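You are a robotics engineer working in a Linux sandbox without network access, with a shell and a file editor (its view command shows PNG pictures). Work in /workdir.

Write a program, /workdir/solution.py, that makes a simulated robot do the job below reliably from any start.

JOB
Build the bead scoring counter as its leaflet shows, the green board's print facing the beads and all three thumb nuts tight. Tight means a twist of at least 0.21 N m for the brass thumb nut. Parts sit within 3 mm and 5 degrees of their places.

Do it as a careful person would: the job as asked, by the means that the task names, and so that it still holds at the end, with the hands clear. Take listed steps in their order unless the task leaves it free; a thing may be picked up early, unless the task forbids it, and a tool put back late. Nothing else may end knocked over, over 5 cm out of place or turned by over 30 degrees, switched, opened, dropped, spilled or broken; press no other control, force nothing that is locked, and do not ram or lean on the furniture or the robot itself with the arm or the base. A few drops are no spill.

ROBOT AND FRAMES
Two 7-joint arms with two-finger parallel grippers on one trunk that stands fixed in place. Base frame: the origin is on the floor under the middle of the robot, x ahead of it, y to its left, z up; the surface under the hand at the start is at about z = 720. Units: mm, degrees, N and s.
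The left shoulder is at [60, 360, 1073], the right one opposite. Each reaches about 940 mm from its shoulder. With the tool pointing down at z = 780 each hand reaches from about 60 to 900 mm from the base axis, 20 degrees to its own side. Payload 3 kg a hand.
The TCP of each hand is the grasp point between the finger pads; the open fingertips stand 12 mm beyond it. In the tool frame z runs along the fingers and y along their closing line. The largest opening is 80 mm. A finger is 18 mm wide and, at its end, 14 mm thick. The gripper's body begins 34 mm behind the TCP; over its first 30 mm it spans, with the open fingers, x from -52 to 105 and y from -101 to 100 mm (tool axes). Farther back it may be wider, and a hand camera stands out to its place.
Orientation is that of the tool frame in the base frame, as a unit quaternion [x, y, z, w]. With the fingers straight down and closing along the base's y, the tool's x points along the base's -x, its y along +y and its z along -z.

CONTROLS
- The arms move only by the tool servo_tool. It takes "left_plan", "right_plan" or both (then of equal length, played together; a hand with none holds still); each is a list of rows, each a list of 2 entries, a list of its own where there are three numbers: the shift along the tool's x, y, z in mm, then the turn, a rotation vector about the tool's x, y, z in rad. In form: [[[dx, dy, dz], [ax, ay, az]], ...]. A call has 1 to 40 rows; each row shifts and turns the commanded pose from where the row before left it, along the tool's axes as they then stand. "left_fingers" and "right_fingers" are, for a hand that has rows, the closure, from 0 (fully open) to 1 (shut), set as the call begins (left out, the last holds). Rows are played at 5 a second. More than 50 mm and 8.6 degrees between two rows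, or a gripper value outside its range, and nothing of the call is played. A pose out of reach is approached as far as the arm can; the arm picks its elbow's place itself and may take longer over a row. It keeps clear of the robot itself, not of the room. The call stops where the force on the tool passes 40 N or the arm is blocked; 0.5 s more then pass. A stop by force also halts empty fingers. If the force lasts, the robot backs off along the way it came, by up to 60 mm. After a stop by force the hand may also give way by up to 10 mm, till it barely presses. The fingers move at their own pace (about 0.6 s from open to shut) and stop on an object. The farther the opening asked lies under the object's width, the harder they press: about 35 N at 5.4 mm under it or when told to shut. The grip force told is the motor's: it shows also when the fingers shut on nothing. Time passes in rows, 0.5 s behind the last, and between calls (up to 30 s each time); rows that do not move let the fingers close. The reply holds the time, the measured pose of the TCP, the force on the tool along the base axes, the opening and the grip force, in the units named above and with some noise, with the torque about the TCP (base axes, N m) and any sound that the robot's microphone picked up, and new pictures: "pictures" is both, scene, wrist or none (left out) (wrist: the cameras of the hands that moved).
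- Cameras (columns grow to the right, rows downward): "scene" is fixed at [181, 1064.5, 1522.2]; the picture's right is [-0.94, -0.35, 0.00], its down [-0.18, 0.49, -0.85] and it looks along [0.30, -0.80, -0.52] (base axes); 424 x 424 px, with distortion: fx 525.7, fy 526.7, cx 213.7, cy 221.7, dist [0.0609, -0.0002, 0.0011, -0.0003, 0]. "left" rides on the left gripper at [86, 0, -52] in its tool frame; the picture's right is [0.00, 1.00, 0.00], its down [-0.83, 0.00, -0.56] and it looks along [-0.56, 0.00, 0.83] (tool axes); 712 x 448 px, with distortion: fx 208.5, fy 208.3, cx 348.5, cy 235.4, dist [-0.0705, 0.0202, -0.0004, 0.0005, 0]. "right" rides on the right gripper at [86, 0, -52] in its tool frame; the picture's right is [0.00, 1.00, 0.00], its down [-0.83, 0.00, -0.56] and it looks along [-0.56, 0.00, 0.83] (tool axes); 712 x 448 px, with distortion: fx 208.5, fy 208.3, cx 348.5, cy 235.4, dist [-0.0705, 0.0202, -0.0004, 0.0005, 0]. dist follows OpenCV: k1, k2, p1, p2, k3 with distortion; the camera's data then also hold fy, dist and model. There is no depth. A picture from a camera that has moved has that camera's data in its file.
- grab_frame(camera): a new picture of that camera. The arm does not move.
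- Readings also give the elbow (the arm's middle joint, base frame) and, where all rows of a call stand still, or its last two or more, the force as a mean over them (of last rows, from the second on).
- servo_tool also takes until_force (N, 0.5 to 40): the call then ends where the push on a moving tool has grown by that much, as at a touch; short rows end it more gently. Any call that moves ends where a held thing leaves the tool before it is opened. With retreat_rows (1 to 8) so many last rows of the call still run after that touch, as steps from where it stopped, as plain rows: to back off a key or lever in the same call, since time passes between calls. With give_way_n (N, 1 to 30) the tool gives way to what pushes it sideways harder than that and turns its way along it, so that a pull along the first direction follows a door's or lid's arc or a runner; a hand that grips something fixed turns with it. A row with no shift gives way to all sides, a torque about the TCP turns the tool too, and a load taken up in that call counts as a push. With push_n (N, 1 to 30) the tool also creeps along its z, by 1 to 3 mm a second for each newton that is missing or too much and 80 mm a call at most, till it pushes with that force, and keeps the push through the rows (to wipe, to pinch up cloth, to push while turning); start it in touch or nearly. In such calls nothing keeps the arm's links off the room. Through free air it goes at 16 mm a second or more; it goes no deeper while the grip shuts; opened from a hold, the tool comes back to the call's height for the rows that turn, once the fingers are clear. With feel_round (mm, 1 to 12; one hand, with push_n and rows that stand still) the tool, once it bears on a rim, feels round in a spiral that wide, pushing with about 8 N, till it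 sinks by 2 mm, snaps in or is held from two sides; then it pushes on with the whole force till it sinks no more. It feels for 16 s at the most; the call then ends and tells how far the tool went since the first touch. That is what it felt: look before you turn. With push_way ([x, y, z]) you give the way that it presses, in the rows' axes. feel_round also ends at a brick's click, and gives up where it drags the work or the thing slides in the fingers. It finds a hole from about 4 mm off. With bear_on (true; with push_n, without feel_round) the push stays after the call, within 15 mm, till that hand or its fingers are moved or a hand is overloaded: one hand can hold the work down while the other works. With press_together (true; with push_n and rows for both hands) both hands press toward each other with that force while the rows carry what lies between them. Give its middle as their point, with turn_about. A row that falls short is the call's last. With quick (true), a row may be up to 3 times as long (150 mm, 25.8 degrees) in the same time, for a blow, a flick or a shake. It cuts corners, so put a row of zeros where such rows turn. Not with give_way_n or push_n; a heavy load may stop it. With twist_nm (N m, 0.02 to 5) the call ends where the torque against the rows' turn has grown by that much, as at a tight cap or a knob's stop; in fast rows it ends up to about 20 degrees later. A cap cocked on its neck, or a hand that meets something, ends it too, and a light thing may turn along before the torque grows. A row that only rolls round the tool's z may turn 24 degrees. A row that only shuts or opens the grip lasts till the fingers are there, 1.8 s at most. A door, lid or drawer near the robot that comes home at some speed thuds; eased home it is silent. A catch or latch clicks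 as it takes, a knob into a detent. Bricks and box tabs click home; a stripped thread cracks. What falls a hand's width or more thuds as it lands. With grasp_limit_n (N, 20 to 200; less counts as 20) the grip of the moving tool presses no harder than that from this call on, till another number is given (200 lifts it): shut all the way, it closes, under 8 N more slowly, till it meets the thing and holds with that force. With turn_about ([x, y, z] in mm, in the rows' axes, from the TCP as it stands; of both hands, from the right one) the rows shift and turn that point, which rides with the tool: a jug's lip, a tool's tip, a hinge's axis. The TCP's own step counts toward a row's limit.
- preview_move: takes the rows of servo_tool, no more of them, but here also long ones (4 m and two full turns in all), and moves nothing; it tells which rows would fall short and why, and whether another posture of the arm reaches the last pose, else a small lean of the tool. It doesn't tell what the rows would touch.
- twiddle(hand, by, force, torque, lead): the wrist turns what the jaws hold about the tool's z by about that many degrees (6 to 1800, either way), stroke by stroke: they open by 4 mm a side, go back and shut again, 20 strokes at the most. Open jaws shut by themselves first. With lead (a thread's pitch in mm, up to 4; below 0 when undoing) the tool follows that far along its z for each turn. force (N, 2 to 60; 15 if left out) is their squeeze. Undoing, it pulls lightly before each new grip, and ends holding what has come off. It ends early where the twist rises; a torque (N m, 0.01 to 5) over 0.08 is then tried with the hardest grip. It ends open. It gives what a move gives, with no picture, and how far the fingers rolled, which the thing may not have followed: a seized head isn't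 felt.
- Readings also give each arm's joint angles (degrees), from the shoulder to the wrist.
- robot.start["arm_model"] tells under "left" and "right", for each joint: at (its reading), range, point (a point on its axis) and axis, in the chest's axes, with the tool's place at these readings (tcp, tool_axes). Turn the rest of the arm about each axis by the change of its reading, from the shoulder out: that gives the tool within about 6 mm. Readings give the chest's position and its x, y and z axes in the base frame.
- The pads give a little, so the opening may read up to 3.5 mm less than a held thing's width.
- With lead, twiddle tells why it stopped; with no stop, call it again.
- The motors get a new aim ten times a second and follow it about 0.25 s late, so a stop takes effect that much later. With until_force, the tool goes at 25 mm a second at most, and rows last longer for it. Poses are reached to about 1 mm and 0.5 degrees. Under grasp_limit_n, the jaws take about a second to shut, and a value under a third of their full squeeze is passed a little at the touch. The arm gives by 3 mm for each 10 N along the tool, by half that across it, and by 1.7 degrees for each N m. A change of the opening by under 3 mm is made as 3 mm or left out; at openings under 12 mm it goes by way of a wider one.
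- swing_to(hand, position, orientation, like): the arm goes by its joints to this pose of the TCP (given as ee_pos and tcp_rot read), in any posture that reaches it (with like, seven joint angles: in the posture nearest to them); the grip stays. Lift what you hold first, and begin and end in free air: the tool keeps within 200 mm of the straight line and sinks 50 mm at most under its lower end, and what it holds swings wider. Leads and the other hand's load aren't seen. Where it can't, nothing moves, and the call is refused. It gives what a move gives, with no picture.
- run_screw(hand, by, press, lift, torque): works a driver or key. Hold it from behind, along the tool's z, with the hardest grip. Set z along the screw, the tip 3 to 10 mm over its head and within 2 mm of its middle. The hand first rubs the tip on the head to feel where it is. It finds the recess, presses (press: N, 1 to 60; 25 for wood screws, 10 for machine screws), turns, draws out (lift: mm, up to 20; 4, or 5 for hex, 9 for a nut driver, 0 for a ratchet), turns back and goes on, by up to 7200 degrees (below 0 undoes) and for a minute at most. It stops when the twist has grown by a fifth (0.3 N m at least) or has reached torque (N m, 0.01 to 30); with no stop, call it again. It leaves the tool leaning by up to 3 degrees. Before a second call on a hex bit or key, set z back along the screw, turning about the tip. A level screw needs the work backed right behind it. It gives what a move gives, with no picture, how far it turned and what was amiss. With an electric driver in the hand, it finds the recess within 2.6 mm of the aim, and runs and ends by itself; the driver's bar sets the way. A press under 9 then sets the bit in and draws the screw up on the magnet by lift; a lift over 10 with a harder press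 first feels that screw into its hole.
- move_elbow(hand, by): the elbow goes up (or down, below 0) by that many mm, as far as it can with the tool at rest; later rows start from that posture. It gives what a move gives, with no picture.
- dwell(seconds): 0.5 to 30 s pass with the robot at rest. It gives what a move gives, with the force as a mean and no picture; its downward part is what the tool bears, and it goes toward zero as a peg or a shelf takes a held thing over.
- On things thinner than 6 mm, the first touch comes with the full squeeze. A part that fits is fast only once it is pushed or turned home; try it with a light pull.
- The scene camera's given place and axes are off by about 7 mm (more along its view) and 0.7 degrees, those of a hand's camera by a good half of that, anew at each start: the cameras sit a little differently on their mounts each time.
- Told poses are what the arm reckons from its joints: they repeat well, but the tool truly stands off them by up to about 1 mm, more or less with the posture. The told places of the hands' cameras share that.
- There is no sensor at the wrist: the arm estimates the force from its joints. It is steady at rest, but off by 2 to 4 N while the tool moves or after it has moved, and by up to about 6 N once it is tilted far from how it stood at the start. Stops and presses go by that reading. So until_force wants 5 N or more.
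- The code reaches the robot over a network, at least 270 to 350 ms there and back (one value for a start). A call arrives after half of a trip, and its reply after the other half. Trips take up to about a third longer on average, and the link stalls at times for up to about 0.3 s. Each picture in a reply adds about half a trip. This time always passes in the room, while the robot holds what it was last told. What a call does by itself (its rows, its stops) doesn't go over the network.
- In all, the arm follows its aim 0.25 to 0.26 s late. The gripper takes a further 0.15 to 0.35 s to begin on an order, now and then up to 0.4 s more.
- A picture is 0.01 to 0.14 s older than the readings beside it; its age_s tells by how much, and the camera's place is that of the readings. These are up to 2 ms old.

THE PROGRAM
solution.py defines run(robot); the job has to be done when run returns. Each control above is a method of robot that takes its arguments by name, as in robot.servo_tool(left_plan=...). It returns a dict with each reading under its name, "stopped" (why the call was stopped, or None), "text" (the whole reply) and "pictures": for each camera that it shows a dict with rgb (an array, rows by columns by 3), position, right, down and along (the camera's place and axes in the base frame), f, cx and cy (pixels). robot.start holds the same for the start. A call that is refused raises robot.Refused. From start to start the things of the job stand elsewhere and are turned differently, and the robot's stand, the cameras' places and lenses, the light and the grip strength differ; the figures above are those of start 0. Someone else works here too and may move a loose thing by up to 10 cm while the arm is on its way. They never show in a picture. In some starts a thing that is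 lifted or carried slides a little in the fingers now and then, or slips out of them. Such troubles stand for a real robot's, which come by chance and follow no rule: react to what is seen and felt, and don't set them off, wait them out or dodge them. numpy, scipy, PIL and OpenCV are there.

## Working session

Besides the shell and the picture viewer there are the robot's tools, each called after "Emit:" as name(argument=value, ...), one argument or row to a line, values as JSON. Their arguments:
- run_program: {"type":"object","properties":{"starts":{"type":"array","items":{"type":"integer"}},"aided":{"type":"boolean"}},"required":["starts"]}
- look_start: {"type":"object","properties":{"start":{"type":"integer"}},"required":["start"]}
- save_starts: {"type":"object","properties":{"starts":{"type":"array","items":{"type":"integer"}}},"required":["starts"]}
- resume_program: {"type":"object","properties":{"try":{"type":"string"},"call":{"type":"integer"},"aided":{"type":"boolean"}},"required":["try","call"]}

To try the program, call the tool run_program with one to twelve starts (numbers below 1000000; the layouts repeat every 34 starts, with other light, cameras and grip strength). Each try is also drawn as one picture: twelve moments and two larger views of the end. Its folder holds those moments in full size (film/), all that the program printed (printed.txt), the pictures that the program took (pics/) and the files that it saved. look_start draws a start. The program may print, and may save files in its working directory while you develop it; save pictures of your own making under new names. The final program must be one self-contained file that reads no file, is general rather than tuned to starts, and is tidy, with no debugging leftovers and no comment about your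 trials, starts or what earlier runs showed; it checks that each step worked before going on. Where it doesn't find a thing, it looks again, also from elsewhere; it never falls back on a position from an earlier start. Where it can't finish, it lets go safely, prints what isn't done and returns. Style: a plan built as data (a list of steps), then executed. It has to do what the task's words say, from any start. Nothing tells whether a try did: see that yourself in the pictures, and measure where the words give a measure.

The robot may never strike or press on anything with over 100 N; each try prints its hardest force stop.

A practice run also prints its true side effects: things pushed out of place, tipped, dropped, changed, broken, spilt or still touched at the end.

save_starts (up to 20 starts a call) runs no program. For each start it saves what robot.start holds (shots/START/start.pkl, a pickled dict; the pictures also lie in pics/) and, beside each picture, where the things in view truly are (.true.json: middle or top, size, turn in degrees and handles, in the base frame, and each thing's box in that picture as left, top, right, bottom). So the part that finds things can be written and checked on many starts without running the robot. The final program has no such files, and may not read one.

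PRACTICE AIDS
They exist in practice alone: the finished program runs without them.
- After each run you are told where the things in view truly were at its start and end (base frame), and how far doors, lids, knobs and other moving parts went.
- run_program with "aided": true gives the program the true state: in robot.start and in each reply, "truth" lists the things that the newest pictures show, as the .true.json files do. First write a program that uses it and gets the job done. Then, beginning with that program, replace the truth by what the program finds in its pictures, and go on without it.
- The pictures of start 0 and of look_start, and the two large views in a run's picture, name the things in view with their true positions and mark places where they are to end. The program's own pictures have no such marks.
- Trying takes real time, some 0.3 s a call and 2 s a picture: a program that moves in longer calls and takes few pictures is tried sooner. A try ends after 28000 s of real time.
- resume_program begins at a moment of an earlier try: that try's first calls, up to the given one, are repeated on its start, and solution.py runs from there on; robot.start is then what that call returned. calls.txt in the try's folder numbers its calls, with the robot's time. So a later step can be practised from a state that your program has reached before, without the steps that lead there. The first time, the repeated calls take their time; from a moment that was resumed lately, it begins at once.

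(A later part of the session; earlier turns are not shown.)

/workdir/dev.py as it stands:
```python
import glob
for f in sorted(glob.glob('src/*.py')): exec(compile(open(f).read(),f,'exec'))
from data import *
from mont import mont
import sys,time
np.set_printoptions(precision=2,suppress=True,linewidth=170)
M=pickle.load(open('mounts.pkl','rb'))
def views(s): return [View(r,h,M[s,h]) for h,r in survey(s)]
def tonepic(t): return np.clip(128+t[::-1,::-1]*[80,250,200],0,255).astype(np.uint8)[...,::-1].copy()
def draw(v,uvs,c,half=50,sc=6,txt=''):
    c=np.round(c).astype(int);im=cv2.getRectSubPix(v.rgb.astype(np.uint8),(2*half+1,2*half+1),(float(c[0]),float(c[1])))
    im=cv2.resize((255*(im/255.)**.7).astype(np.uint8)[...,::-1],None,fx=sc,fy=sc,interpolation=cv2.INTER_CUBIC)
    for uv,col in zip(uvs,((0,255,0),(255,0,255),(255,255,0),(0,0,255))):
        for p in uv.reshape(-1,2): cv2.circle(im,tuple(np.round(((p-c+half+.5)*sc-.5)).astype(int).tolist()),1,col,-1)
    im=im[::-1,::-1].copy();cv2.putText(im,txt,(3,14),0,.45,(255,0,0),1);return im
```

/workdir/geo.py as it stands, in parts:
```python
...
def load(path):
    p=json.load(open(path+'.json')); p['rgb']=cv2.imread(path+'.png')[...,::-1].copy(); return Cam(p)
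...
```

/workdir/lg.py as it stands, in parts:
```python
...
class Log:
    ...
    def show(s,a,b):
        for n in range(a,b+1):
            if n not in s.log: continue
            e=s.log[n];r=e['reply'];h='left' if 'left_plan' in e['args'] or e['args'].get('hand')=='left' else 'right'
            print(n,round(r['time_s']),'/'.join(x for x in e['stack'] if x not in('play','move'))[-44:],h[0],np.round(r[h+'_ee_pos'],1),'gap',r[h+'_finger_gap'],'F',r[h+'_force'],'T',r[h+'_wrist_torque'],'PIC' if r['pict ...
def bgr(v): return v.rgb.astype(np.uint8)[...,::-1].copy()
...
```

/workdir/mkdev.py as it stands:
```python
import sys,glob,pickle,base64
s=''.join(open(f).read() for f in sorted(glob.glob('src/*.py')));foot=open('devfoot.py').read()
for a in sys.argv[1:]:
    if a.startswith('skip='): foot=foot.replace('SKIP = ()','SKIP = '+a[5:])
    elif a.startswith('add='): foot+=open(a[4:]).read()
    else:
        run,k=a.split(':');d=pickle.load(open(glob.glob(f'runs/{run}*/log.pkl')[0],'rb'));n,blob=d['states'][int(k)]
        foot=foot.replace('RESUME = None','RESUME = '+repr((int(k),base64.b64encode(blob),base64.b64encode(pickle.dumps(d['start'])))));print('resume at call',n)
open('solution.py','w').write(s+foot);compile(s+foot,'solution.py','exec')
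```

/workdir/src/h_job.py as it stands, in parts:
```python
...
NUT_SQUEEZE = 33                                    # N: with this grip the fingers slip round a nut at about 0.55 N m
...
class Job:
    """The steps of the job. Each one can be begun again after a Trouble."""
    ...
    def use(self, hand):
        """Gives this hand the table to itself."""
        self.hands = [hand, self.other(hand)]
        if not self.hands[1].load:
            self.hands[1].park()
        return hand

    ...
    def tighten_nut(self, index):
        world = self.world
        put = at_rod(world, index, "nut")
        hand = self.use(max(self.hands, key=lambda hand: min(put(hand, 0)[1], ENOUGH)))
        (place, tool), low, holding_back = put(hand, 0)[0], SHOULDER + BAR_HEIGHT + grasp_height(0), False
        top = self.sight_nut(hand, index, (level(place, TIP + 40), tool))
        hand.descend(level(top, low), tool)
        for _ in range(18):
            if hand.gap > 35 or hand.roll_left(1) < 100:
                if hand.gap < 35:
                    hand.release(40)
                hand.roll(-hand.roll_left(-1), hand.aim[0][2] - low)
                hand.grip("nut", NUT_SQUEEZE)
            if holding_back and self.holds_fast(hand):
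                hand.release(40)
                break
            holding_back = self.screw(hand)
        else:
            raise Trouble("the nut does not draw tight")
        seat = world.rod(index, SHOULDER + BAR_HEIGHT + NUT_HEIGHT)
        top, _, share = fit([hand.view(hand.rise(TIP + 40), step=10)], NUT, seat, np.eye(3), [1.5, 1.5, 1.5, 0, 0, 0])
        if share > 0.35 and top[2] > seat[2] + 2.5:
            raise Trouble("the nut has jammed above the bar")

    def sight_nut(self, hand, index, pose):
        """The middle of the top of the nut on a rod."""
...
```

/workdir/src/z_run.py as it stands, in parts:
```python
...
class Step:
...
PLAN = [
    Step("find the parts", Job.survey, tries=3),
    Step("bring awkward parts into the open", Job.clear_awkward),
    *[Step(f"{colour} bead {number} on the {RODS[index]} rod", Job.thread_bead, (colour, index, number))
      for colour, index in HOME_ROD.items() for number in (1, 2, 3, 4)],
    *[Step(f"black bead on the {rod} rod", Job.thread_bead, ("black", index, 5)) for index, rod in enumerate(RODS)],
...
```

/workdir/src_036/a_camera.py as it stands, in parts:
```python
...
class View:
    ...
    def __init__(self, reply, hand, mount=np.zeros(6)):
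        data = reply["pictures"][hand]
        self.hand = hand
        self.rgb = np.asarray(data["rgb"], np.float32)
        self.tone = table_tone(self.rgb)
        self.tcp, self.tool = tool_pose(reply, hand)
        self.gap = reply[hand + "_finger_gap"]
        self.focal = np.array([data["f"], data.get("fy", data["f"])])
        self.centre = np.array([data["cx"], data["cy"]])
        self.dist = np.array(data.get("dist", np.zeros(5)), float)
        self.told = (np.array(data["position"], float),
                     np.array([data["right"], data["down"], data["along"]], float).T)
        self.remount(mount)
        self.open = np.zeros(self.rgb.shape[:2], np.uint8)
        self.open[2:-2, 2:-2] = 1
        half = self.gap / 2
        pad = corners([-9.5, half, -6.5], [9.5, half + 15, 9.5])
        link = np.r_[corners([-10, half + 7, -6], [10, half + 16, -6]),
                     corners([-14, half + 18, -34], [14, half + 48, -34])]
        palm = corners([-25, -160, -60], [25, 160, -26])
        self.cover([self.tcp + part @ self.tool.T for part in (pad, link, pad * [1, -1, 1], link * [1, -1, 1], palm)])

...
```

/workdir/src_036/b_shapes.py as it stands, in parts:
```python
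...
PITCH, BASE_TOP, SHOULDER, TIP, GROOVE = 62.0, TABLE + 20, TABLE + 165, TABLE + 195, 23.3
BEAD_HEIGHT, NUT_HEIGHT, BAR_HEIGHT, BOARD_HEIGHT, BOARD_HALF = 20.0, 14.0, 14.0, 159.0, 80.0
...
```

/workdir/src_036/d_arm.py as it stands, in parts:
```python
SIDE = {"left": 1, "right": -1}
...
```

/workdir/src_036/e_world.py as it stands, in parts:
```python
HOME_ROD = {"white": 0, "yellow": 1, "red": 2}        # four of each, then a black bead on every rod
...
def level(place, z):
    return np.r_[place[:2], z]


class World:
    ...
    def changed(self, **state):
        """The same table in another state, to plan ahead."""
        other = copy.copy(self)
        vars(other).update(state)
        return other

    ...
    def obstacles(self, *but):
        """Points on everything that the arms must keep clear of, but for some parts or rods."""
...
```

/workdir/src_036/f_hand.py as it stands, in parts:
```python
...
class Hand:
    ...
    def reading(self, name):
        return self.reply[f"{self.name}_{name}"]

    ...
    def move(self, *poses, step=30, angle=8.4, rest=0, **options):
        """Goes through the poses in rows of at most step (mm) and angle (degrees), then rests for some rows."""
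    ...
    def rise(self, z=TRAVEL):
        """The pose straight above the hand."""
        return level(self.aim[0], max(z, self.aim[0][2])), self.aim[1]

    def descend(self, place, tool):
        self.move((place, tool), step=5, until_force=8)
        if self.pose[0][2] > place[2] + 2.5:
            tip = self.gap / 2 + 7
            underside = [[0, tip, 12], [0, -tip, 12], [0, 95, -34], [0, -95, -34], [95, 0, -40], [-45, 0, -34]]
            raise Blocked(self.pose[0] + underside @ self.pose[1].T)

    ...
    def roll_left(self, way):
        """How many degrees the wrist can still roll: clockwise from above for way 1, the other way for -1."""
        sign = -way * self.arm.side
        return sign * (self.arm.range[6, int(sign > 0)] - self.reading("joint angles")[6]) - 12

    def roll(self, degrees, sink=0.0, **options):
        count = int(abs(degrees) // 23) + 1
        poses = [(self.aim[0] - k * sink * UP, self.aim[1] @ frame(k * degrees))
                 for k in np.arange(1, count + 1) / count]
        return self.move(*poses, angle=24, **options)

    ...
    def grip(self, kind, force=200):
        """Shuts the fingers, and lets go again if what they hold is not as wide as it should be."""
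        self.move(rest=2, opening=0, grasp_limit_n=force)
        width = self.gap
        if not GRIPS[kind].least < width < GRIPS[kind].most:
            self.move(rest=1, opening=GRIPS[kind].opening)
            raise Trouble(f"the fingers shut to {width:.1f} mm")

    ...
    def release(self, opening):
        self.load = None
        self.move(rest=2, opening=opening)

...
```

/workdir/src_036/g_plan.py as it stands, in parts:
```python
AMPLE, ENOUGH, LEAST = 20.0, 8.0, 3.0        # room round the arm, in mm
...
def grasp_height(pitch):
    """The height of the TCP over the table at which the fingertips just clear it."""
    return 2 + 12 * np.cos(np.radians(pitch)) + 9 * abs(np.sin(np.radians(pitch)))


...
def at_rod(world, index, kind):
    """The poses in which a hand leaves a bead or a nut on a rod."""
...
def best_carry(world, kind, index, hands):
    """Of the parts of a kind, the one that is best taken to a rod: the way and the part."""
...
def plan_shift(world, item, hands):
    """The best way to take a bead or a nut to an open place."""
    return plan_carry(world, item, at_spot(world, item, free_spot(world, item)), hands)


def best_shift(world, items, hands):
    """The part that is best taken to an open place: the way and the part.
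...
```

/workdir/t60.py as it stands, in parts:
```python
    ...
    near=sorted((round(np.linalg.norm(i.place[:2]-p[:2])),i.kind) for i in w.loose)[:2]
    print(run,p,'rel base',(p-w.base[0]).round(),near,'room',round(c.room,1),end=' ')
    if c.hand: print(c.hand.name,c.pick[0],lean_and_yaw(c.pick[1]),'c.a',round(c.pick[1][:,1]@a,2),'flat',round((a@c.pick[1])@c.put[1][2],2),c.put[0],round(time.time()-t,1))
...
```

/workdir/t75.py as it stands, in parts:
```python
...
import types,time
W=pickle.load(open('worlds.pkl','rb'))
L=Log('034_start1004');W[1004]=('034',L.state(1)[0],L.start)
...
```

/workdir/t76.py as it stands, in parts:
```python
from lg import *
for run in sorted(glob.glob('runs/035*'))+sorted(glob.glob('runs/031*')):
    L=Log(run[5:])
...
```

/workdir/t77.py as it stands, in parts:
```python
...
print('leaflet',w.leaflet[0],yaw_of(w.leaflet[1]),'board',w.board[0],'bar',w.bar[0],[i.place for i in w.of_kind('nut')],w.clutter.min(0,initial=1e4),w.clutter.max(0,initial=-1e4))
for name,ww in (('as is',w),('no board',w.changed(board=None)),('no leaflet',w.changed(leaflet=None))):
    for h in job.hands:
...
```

```bash
cd /workdir && cat > t78.py <<'EOF'
from lg import *
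from multiprocessing import Pool
W=pickle.load(open('worlds.pkl','rb'))
def f(seed):
    rng=np.random.default_rng(seed);k=sorted(W)[seed%34]
    run,w0,start=W[k];job=Job(types.SimpleNamespace(start=start));w=job.world;vars(w).update(copy.deepcopy(vars(w0)))
    it=w.loose[rng.integers(len(w.loose))];order=['white','yellow','red','black','nut'];j=order.index(it.kind)
    o=w.obstacles(it);tree=KDTree(o[o[:,2]<745][:,:2])
    for _ in range(50):
        a=rng.uniform(0,6.283);p=it.place+63*np.array([np.cos(a),np.sin(a),0])
        if tree.query(p[:2])[0]>28: break
    else: return None
    it.place=p;w.loose=[i for i in w.loose if i is it or order.index(i.kind)>j]
    w.stacks=[[3,0,0],[4,3,0],[4,4,3],[5,5,4],[5,5,5]][j];w.board_in=w.bar_on=j==4
    if p[0]<w.base[0][0]-60 and p[0]>380: return 'easy',k,it.kind,p.round()
    c=best_carry(w,it.kind,HOME_ROD.get(it.kind,2),job.hands)[0]
    if c.room>=LEAST: return 'direct',k,it.kind,p.round()
    if best_shift(w,[it],job.hands)[0].room>=LEAST: return 'shift',k,it.kind,p.round()
    nb=plan_shift(w.changed(board=None),it,job.hands).room if j<4 else -99
    nf=plan_shift(w.changed(aside=(np.array([100,900,740.]),np.eye(3)),board_in=False,bar_on=False,bar=None if j==4 else w.bar,board=None if j==4 else w.board),it,job.hands).room
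    return ('aside' if nf>=ENOUGH and j<4 else 'STUCK'),k,it.kind,p.round(),'no board',round(nb),'no frame',round(nf),'rel board',(p-w.board[0])[:2].round(),'rel base',(p-w.base[0])[:2].round()
import collections
cnt=collections.Counter()
with Pool(2) as P:
    for r in P.imap(f,range(680)):
        if r:
            cnt[r[0]]+=1
            if r[0]=='STUCK': print(*r,flush=True)
print(cnt)
EOF
python t78.py
```

```text
STUCK 7 yellow [ 885. -101.  730.] no board 5 no frame -3 rel board [ 24. 116.] rel base [ 185. -113.]
STUCK 7 yellow [884.   2. 730.] no board -99 no frame -99 rel board [ 23. 218.] rel base [185. -11.]
STUCK 0 nut [ 943. -225.  734.] no board -99 no frame -99 rel board [172.   8.] rel base [ 293. -237.]
STUCK 13 white [955. 221. 730.] no board -99 no frame -99 rel board [208. 402.] rel base [356. 209.]
STUCK 7 nut [838.  18. 734.] no board -99 no frame 20 rel board [-23. 235.] rel base [138.   6.]
STUCK 11 nut [811. -46. 734.] no board -99 no frame 20 rel board [ 97. 156.] rel base [212. -58.]
STUCK 15 yellow [ 673. -142.  730.] no board 4 no frame 7 rel board [-63. 124.] rel base [  73. -105.]
STUCK 13 white [931. 201. 730.] no board -99 no frame -99 rel board [184. 382.] rel base [332. 188.]
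STUCK 15 nut [814. -15. 734.] no board -99 no frame 20 rel board [ 78. 252.] rel base [214.  23.]
STUCK 13 white [966. 264. 730.] no board -99 no frame -99 rel board [220. 445.] rel base [367. 252.]
Counter({'direct': 354, 'easy': 286, 'shift': 20, 'STUCK': 10, 'aside': 10})
```

```bash
cd /workdir && cat > t79.py <<'EOF'
from lg import *
import json
ims=[]
for s in (2006,2007,2008,2009,2010,2012,2013,2014,2015):
    fs=sorted(glob.glob(f'runs/036_start{s}/pics/*_[lr]*.png'))
    meta=[json.load(open(f[:-3]+'json')) for f in fs]
    k=max(i for i,m in enumerate(meta) if m['position'][2]>960)
    a=cv2.imread(fs[k])[190:420,220:480][::-1,::-1];b=cv2.imread(fs[-1])[150:430,250:450][::-1,::-1]
    im=np.hstack([cv2.resize(a,(340,300)),cv2.resize(b,(214,300))]);im=(255*(im/255.)**.75).astype(np.uint8).copy()
    cv2.putText(im,str(s),(4,18),0,.6,(255,0,0),2);ims.append(im)
cv2.imwrite('v/final036.png',np.vstack([np.hstack(ims[i:i+3]) for i in (0,3,6)]))
out=[]
for run in sorted(glob.glob('runs/035*'))+sorted(glob.glob('runs/031*')):
    L=Log(run[5:]);row=[]
    for k in (21,22,23):
        ns=[n for n,e in L.log.items() if e['step']==k and 'holds_fast' in e['stack']]
        if not ns: continue
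        h='left' if 'left_plan' in L.log[ns[-1]]['args'] else 'right';T=lambda n:L.log[n]['reply'][h+'_wrist_torque'][2]
        allr=[n for n,e in L.log.items() if e['step']==k and ('holds_fast' in e['stack'] or 'screw' in e['stack'])]
        row.append(round(max(T(n) for n in allr[-10:])-T(ns[-1]+1),2))
    print(run,row);out+=row
print(np.percentile(out,[0,10,50,90]))
EOF
python t79.py
```

```text
runs/035_start1004 [0.5, 0.34, 0.33]
runs/035_start1008 [0.45, 0.42, 0.37]
runs/035_start1036 [0.23, 0.22, 0.3]
runs/035_start1042 [0.38, 0.52, 0.38]
runs/035_start1047 [0.23, 0.24, 0.51]
runs/035_start1053 [0.33, 0.22, 0.38]
runs/031_start100 [0.5, 0.43]
runs/031_start101 [0.38, 0.42, 0.52]
runs/031_start69 [0.71, 0.41, 0.54]
runs/031_start71 [0.61, 0.42, 0.43]
runs/031_start73 [0.41, 0.4, 0.26]
runs/031_start74 [0.4, 0.5, 0.31]
runs/031_start76 [0.41, 0.49, 0.59]
runs/031_start84 [0.31, 0.49, 0.25]
[0.22 0.24 0.41 0.52]
```

View /workdir/v/final036.png

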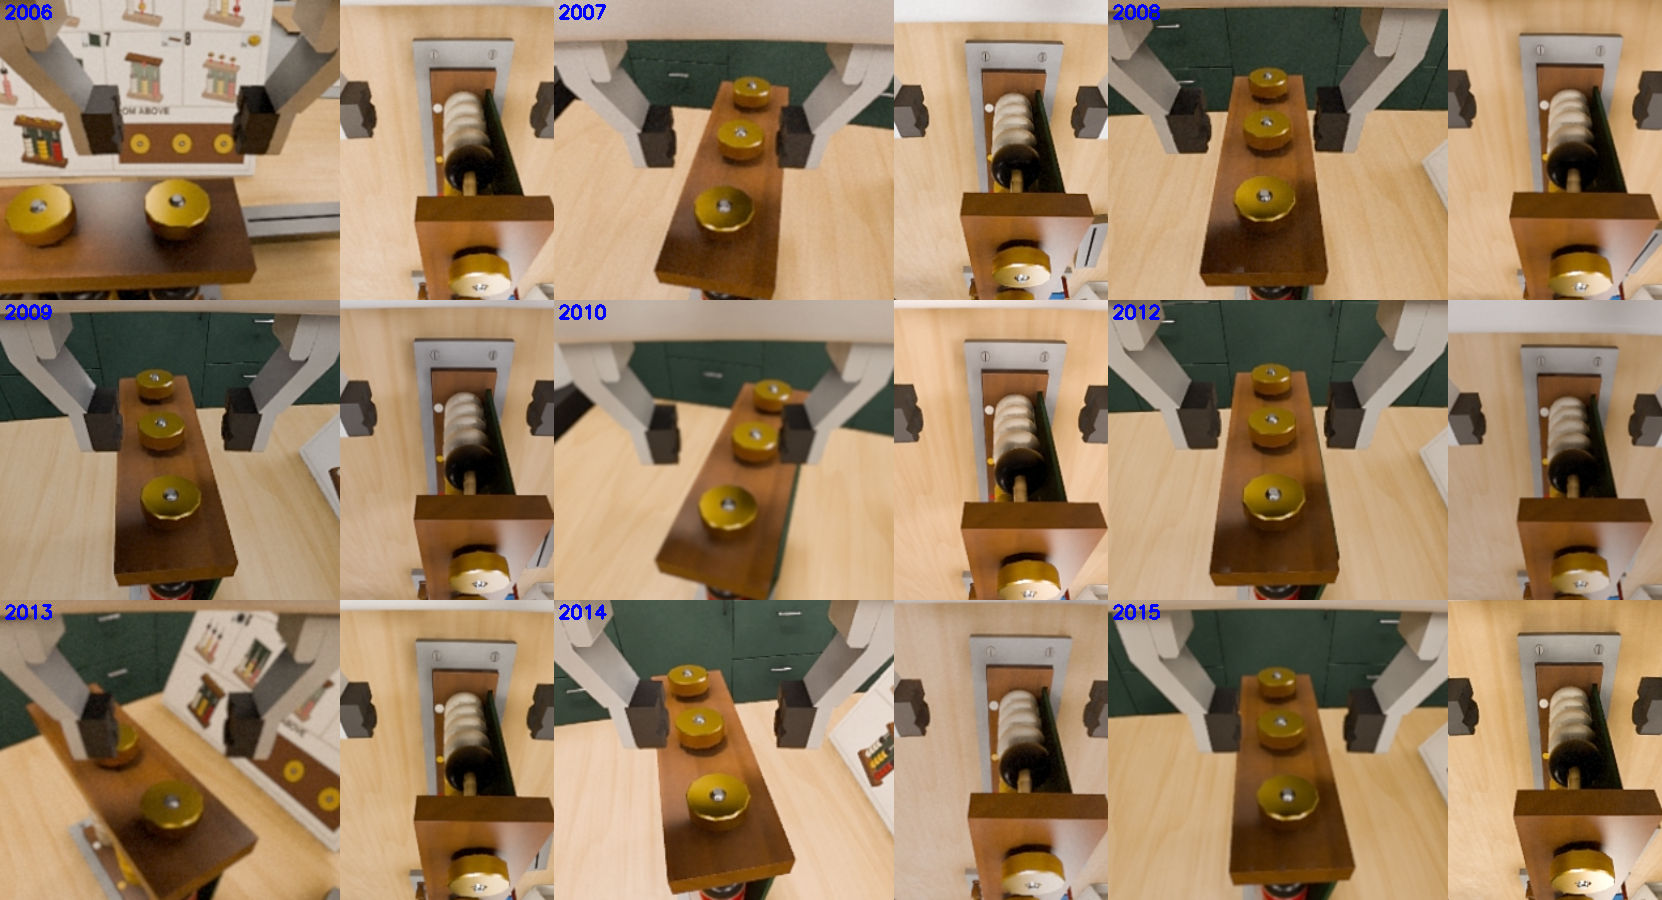

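```bash
cd /workdir; cat > t80.py <<'EOF'
from lg import *
import json
for run,k in (('035_start1036',21),('035_start1036',22),('035_start1047',21),('035_start1047',22),('035_start1053',22),('031_start84',23),('035_start1042',22)):
    L=Log(run);ns=[n for n,e in L.log.items() if e['step']==k and 'holds_fast' in e['stack']]
    h='left' if 'left_plan' in L.log[ns[-1]]['args'] else 'right';print(run,k,h)
    print('  ',' '.join(f"{[x for x in L.log[n]['stack'] if x not in('move','play')][2][:3]}:{r[h+'_finger_gap']}/{r[h+'_gripper_force']:.0f}N/{r[h+'_wrist_torque'][2]}{'!' if r['stopped'] else ''}" for n in range(ns[-1]-10,ns[-1]+2) for r in [L.log[n]['reply']]))
ims=[]
for s in (2006,2007,2008,2009,2010,2012,2013,2014,2015):
    fs=sorted(glob.glob(f'runs/036_start{s}/pics/*_[lr]*.png'));meta=[json.load(open(f[:-3]+'json')) for f in fs]
    k=max(i for i,m in enumerate(meta) if abs(m['position'][2]-968)<6 and m['position'][0]<470 and abs(m['along'][2]+0.695)<0.04)
    im=cv2.resize(cv2.imread(fs[k])[170:350,270:430][::-1,::-1],None,fx=2,fy=2);im=(255*(im/255.)**.6).astype(np.uint8).copy()
    cv2.putText(im,str(s),(4,18),0,.6,(255,0,0),2);ims.append(im)
cv2.imwrite('v/print036.png',np.vstack([np.hstack(ims[:5]),np.hstack(ims[5:]+[0*ims[0]])]))
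EOF
python t80.py
```

```text
035_start1036 21 right
   scr:28.2/23N/0.04 rel:40.2/0N/-0.03 rol:40.2/0N/-0.03 gri:28.2/22N/0.01 scr:29.1/22N/0.1 rel:40.2/0N/0.0 rol:40.2/0N/-0.18 gri:29.4/22N/0.08 hol:29.4/22N/0.1 hol:28.2/22N/0.0 hol:29.4/22N/0.19 rel:40.2/0N/-0.04
035_start1036 22 right
   rel:40.2/0N/0.12 rol:40.2/0N/0.0 gri:28.2/22N/0.01 scr:29.1/22N/0.14 rel:39.9/0N/-0.02 rol:39.9/0N/-0.03 gri:29.1/22N/-0.02 hol:29.4/22N/-0.02 hol:28.5/22N/-0.08 hol:29.1/22N/0.27 hol:29.4/22N/0.07 rel:40.5/0N/0.05
035_start1047 21 right
   gri:29.3/31N/0.23 scr:29.3/31N/0.07 rel:40.3/0N/0.11 rol:40.3/0N/0.19 gri:29.3/30N/0.17 scr:29.3/30N/0.13! hol:29.3/30N/0.31 hol:28.4/26N/0.06 hol:29.0/30N/0.43 hol:29.3/30N/0.32 hol:28.1/26N/0.25 rel:40.3/0N/0.2
035_start1047 22 right
   gri:28.7/30N/0.15 scr:28.7/29N/0.16 rel:39.7/0N/0.23 rol:39.7/0N/0.17 gri:29.0/31N/0.12 scr:28.7/28N/0.1! hol:28.1/27N/0.27 hol:28.1/27N/0.42 hol:29.3/31N/0.44 hol:29.3/31N/0.14 hol:28.1/27N/0.44 rel:40.3/0N/0.2
035_start1053 22 left
   rol:39.4/0N/0.08 gri:29.3/24N/0.13 scr:28.4/24N/0.07! rel:40.3/0N/0.11 rol:40.3/0N/0.13 gri:28.7/24N/0.06 hol:29.0/24N/0.32 hol:29.6/24N/0.23 hol:28.7/24N/0.11 hol:28.7/24N/0.46 hol:29.6/24N/0.37 rel:40.3/0N/0.24
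031_start84 23 right
   rel:40.3/0N/0.24 rol:40.3/0N/0.02 gri:28.1/32N/0.03 scr:28.1/33N/0.06 rel:40.0/0N/-0.04 rol:40.0/0N/0.11 gri:28.4/32N/0.12 scr:28.1/30N/0.13! hol:29.2/34N/0.32 hol:29.2/34N/0.2 hol:28.1/30N/0.21 rel:40.0/0N/0.07
035_start1042 22 right
   rol:40.2/0N/0.01 gri:29.4/31N/0.03 scr:29.4/31N/0.01 rel:40.2/0N/0.0 rol:40.2/0N/0.06 gri:29.0/32N/0.16 scr:28.7/31N/0.19! hol:29.4/31N/0.3 hol:29.0/31N/0.13 hol:28.3/31N/0.58 hol:29.4/31N/0.32 rel:40.2/0N/0.06
```

View /workdir/v/print036.png

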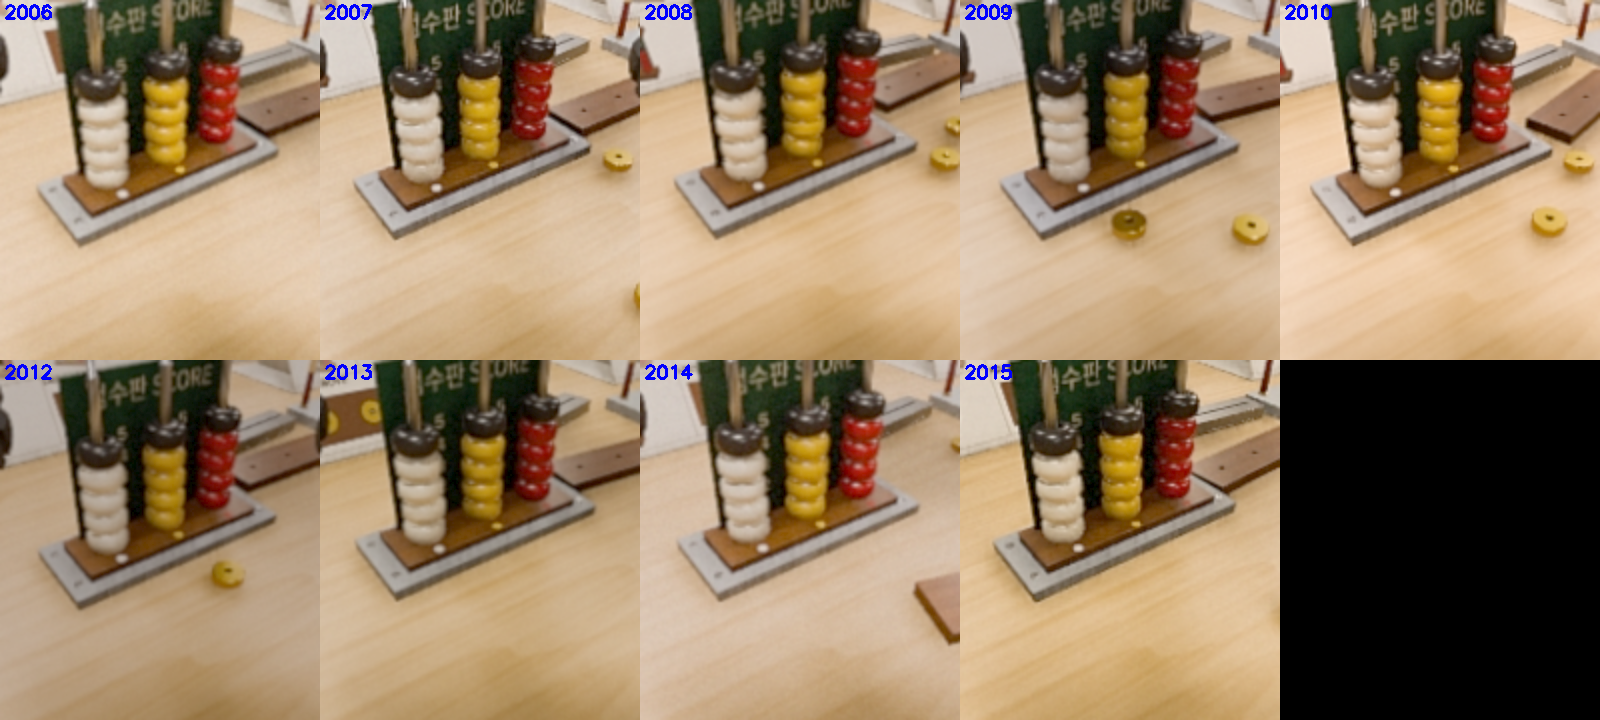

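```bash
cd /workdir && cat > t81.py <<'EOF'
from lg import *
rows=[]
for run in [r for p in('026','027','030','031','035') for r in sorted(glob.glob(f'runs/{p}*'))]:
    L=Log(run[5:])
    for h in SIDE:
        es=[e for e in L.log.values() if h+'_plan' in e['args']]
        full=[e['reply'][h+'_gripper_force'] for e in es if e['args'].get('grasp_limit_n')==200]
        lim=[e['reply'][h+'_gripper_force'] for e in es if e['args'].get('grasp_limit_n')==33]
        if not lim: continue
        T=[e['reply'][h+'_wrist_torque'][2] for e in es if 'holds_fast' in e['stack']]
        B=[e['reply'][h+'_wrist_torque'][2] for e in es if 'tighten_nut' in e['stack'] and e['reply'][h+'_finger_gap']>35]
        stops=sum(bool(e['reply']['stopped']) for e in es if 'screw' in e['stack']);nuts=len({e['step'] for e in es if 'holds_fast' in e['stack']})
        rows.append((np.median(lim),np.median(full),run[5:],h[0],np.sort(np.array(T)-np.mean(B))[::-1][:4],f'{stops}/{nuts}',round(np.std(B),2)))
for r in sorted(rows,key=lambda r:r[0]): print(*r)
EOF
python t81.py
```

```text
21.1 21.2 030_start77 r [0.28 0.27 0.24 0.23] 2/3 0.06
21.2 20.95 027_start64 r [0.37 0.27 0.26 0.2 ] 4/3 0.1
21.9 22.1 027_start61 r [0.35 0.28 0.28 0.25] 3/3 0.07
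22.0 22.0 026_start51 r [0.39 0.29 0.21 0.14] 1/3 0.07
22.0 22.0 035_start1036 r [0.38 0.29 0.22 0.21] 0/3 0.08
24.0 23.9 035_start1053 l [0.36 0.33 0.33 0.26] 1/3 0.07
25.0 24.95 030_start65 l [0.42 0.17 0.16 0.15] 1/2 0.08
25.0 25.0 030_start65 r [0.33 0.24 0.18 0.16] 1/1 0.06
26.0 26.1 031_start73 r [0.37 0.33 0.25 0.19] 3/3 0.08
28.0 28.2 026_start55 r [0.45 0.42 0.39 0.28] 3/3 0.13
29.0 29.1 026_start48 r [0.43 0.35 0.31 0.3 ] 4/3 0.1
29.5 42.95 031_start100 r [0.49 0.37 0.34 0.26] 2/2 0.06
29.7 42.9 031_start76 r [0.5  0.46 0.44 0.37] 4/3 0.09
29.7 43.8 035_start1004 r [0.43 0.32 0.29 0.29] 3/3 0.06
29.8 38.0 026_start47 r [0.39 0.35 0.32 0.3 ] 3/3 0.06
29.9 30.0 027_start59 r [0.35 0.34 0.25 0.22] 3/3 0.06
30.0 30.0 030_start78 r [0.46 0.4  0.23 0.17] 3/3 0.06
30.05 43.9 026_start49 r [0.46 0.39 0.3  0.29] 2/2 0.07
30.05 38.1 031_start74 r [0.51 0.47 0.42 0.39] 3/3 0.08
30.25 44.05 030_start80 r [0.48 0.4  0.35 0.3 ] 5/3 0.09
30.35 44.1 026_start49 l [0.46 0.41 0.27 0.27] 1/1 0.04
30.85 39.0 035_start1047 r [0.55 0.51 0.38 0.33] 3/3 0.09
31.0 30.8 035_start1042 r [0.53 0.37 0.34 0.27] 3/3 0.05
31.2 40.2 027_start60 r [0.49 0.44 0.41 0.35] 2/3 0.07
31.35 40.1 027_start56 r [0.47 0.46 0.44 0.42] 3/3 0.07
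31.85 40.9 031_start84 r [0.42 0.35 0.25 0.21] 3/3 0.1
31.9 31.8 026_start54 r [0.46 0.39 0.27 0.17] 3/3 0.06
32.2 40.95 027_start63 l [0.62 0.4  0.38 0.37] 2/2 0.08
32.2 41.1 035_start1008 r [0.47 0.43 0.35 0.31] 3/3 0.05
32.25 40.8 027_start63 r [0.42 0.42 0.38 0.29] 1/1 0.06
32.349999999999994 40.95 026_start53 r [0.57 0.52 0.48 0.4 ] 3/3 0.09
32.9 33.1 031_start71 r [0.58 0.37 0.37 0.33] 3/3 0.08
34.0 34.05 031_start101 r [0.45 0.43 0.34 0.31] 3/3 0.06
35.9 36.0 030_start68 r [0.53 0.47 0.4  0.3 ] 3/3 0.11
36.0 36.0 031_start69 r [0.65 0.53 0.45 0.42] 3/3 0.08
```

```bash
cd /workdir && cat > add6.py <<'EOF'

def proof(job):
    for index in range(3):
        put = at_rod(job.world, index, "nut")
        hand = job.use(max(job.hands, key=lambda hand: min(put(hand, 0)[1], ENOUGH)))
        (place, tool), low = put(hand, 0)[0], SHOULDER + BAR_HEIGHT + grasp_height(0)
        top = job.sight_nut(hand, index, (level(place, TIP + 40), tool))
        hand.descend(level(top, low), tool)
        if hand.roll_left(1) < 130: hand.roll(-130)
        def read(n):
            t = []
            for _ in range(n):
                hand.move(rest=1); t.append(hand.reading("wrist_torque")[2])
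            return np.mean(t)
        zero = read(12)
        hand.grip("nut", NUT_SQUEEZE)
        T, G = [], []
        for k in range(54):
            hand.roll(2); T.append(hand.reading("wrist_torque")[2]); G.append(hand.gap)
        force = hand.reading("gripper_force")
        hand.release(40)
        zero2 = read(12)
        print("nut", index, hand.name, "force", force, "zero", round(zero, 2), round(zero2, 2))
        print(" T", np.round(np.convolve(np.array(T) - (zero + zero2) / 2, np.ones(3) / 3, "same"), 2).reshape(3, 18))
        print(" gap", np.array(G).reshape(3, 18))
        hand.move(hand.rise(TIP + 40))
PLAN[24] = Step("proof", proof, tries=1)
EOF
python mkdev.py 035_start1036:24 add=add6.py
```

```text
resume at call 662
```

Emit:
resume_program(
  try="035_start1036",
  call=662,
)

```text
start 1036: the program ran to its end; ended at 2143 s after 253 calls; force stops 0; side effects: none; picture: runs/037_start1036/film.png
truly, at the start (base frame, mm): white score bead middle [782.0, -109.0, 730.0], turned -81.0 degrees; white score bead middle [472.0, 209.0, 730.0], turned -77.0 degrees; white score bead middle [861.0, 43.0, 730.0], turned -176.0 degrees; white score bead middle [779.0, 72.0, 730.0], turned -36.0 degrees; black score bead middle [530.0, -8.0, 730.0], turned 150.0 degrees; yellow score bead middle [541.0, -297.0, 730.0], turned -12.0 degrees; yellow score bead middle [513.0, -175.0, 730.0], turned 147.0 degrees; yellow score bead middle [863.0, -42.0, 730.0], turned 28.0 degrees; yellow score bead middle [580.0, -74.0, 730.0], turned -64.0 degrees; black score bead middle [715.0, 110.0, 730.0], turned 71.0 degrees; red score bead middle [683.0, 186.0, 730.0], turned 56.0 degrees; red score bead middle [615.0, 263.0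, 730.0], turned 107.0 degrees; red score bead middle [634.0, -193.0, 730.0], turned 173.0 degrees; red score bead middle [599.0, 51.0, 730.0], turned -3.0 degrees; black score bead middle [611.0, 162.0, 730.0], turned -5.0 degrees; green back board middle [846.0, -251.0, 803.0], turned -103.0 degrees
truly, at the end (base frame, mm): white score bead middle [700.0, 24.0, 770.0], turned -71.0 degrees; white score bead middle [701.0, 24.0, 750.0], turned -78.0 degrees; white score bead middle [700.0, 24.0, 790.0], turned 154.0 degrees; white score bead middle [700.0, 24.0, 810.0], turned -153.0 degrees; black score bead middle [700.0, -38.0, 830.0], turned 159.0 degrees; yellow score bead middle [700.0, -38.0, 750.0], turned -12.0 degrees; yellow score bead middle [700.0, -38.0, 770.0], turned 97.0 degrees; yellow score bead middle [700.0, -38.0, 790.0], turned -163.0 degrees; yellow score bead middle [700.0, -38.0, 810.0], turned -76.0 degrees; black score bead middle [700.0, -101.0, 830.0], turned -150.0 degrees; red score bead middle [700.0, -101.0, 810.0], turned 54.0 degrees; red score bead middle [700.0, -101.0, 790.0], turned 128.0 degrees; red score bead middle [700.0, -101.0, 750.0], turned -141.0 degrees; red score bead middle [700.0, -101.0, 770.0], turned 7.0 degrees; black score bead middle [700.0, 24.0, 830.0], turned 5.0 degrees; green back board middle [728.0, -39.0, 804.0], turned -90.0 degrees
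nut 0 right force 22.1 zero 0.04 -0.09
 T [[ 0.18  0.29  0.23  0.22  0.14  0.18  0.16  0.21  0.19  0.21  0.16  0.15  0.15  0.13  0.07  0.01 -0.04  0.02]
 [ 0.11  0.26  0.29  0.22  0.15  0.11  0.16  0.2   0.19  0.13  0.09  0.15  0.11  0.09  0.03  0.05  0.02  0.03]
 [ 0.1   0.25  0.34  0.33  0.3   0.26  0.27  0.21  0.15  0.12  0.11  0.12  0.1   0.11  0.09  0.05 -0.03 -0.03]]
 gap [[28.2 28.5 28.8 28.8 29.1 29.4 29.4 29.4 29.7 29.7 29.7 29.4 29.4 29.4 29.1 29.1 28.8 28.5]
 [28.2 28.5 28.8 28.8 29.1 29.1 29.4 29.4 29.4 29.4 29.4 29.4 29.4 29.1 29.1 28.8 28.8 28.5]
 [28.2 28.2 28.5 28.5 28.8 29.1 29.1 29.4 29.4 29.4 29.4 29.4 29.4 29.4 29.1 29.1 28.8 28.5]]
nut 1 right force 21.7 zero 0.02 0.05
 T [[ 0.2   0.29  0.27  0.23  0.23  0.2   0.19  0.13  0.15  0.12  0.12  0.08  0.06  0.05 -0.03 -0.11 -0.19 -0.07]
 [ 0.07  0.24  0.27  0.21  0.16  0.12  0.13  0.13  0.11  0.08  0.07  0.04  0.04  0.02 -0.02 -0.08 -0.19 -0.16]
 [-0.05  0.1   0.17  0.18  0.17  0.16  0.18  0.15  0.15  0.12  0.14  0.13  0.09  0.05 -0.04 -0.06 -0.08 -0.02]]
 gap [[28.2 28.5 28.5 28.8 29.1 29.1 29.4 29.4 29.4 29.4 29.4 29.4 29.4 29.1 29.1 28.8 28.5 28.2]
 [28.2 28.2 28.5 28.8 28.8 29.1 29.1 29.4 29.4 29.4 29.4 29.4 29.4 29.4 29.1 28.8 28.8 28.5]
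 [28.2 28.2 28.5 28.5 28.8 29.1 29.1 29.4 29.4 29.4 29.4 29.4 29.4 29.4 29.1 29.1 28.8 28.5]]
nut 2 right force 22.0 zero -0.04 0.03
 T [[0.14 0.1  0.07 0.   0.03 0.03 0.09 0.21 0.23 0.26 0.23 0.24 0.17 0.17 0.11 0.12 0.13 0.17]
 [0.16 0.1  0.05 0.08 0.06 0.03 0.08 0.23 0.33 0.36 0.34 0.31 0.21 0.16 0.19 0.2  0.13 0.05]
 [0.08 0.08 0.1  0.04 0.07 0.01 0.02 0.06 0.18 0.34 0.39 0.37 0.28 0.22 0.21 0.14 0.18 0.11]]
 gap [[29.4 29.1 29.1 28.8 28.8 28.5 28.2 28.2 28.5 28.5 28.8 28.8 29.1 29.1 29.4 29.4 29.4 29.4]
 [29.4 29.4 29.1 29.1 28.8 28.5 28.2 28.2 28.2 28.5 28.8 28.8 29.1 29.1 29.4 29.4 29.4 29.4]
 [29.4 29.4 29.1 29.1 28.8 28.8 28.5 28.2 28.2 28.5 28.5 28.8 29.1 29.1 29.4 29.4 29.4 29.4]]
The counter is built.
calls 253 t 2143.0 heard []
```

```bash
cd /workdir && cat src/*.py > solution.py && for s in 2006 2011 2015; do cmp solution.py runs/036_start$s/solution.py && echo "identical to try $s"; done; python -c "import solution; print('steps', len(solution.PLAN), callable(solution.run))"; grep -n -E "print\(|open\(|pickle|truth|imwrite|^import|^from" solution.py; cat runs/036_start*/printed.txt | sed 's/.*: //' | cut -c1-50 | sort | uniq -c
```

```text
identical to try 2006
identical to try 2011
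identical to try 2015
steps 26 True
1:import contextlib
2:import copy
3:import functools
4:import itertools
5:from dataclasses import dataclass
7:import cv2
8:import numpy as np
9:from scipy import ndimage
10:from scipy.optimize import least_squares
11:from scipy.spatial import ConvexHull, KDTree
12:from scipy.spatial.transform import Rotation
1540:        self.bring_into_open(self.awkward())
1542:    def bring_into_open(self, items):
1666:            self.bring_into_open([item])
2008:            print(f"{step.name}: {trouble}")
2018:            print("Not done:", "; ".join(rest.name for rest in PLAN[number:]))
2020:    print("The counter is built.")
      9 The counter is built.
      7 it has slipped out of the fingers
      1 it has turned in the fingers
      6 it is not there
      7 no hand gets at the red
      1 red bead 4 on the right rod; black bead on the lef
      2 the nut lay upside down
```

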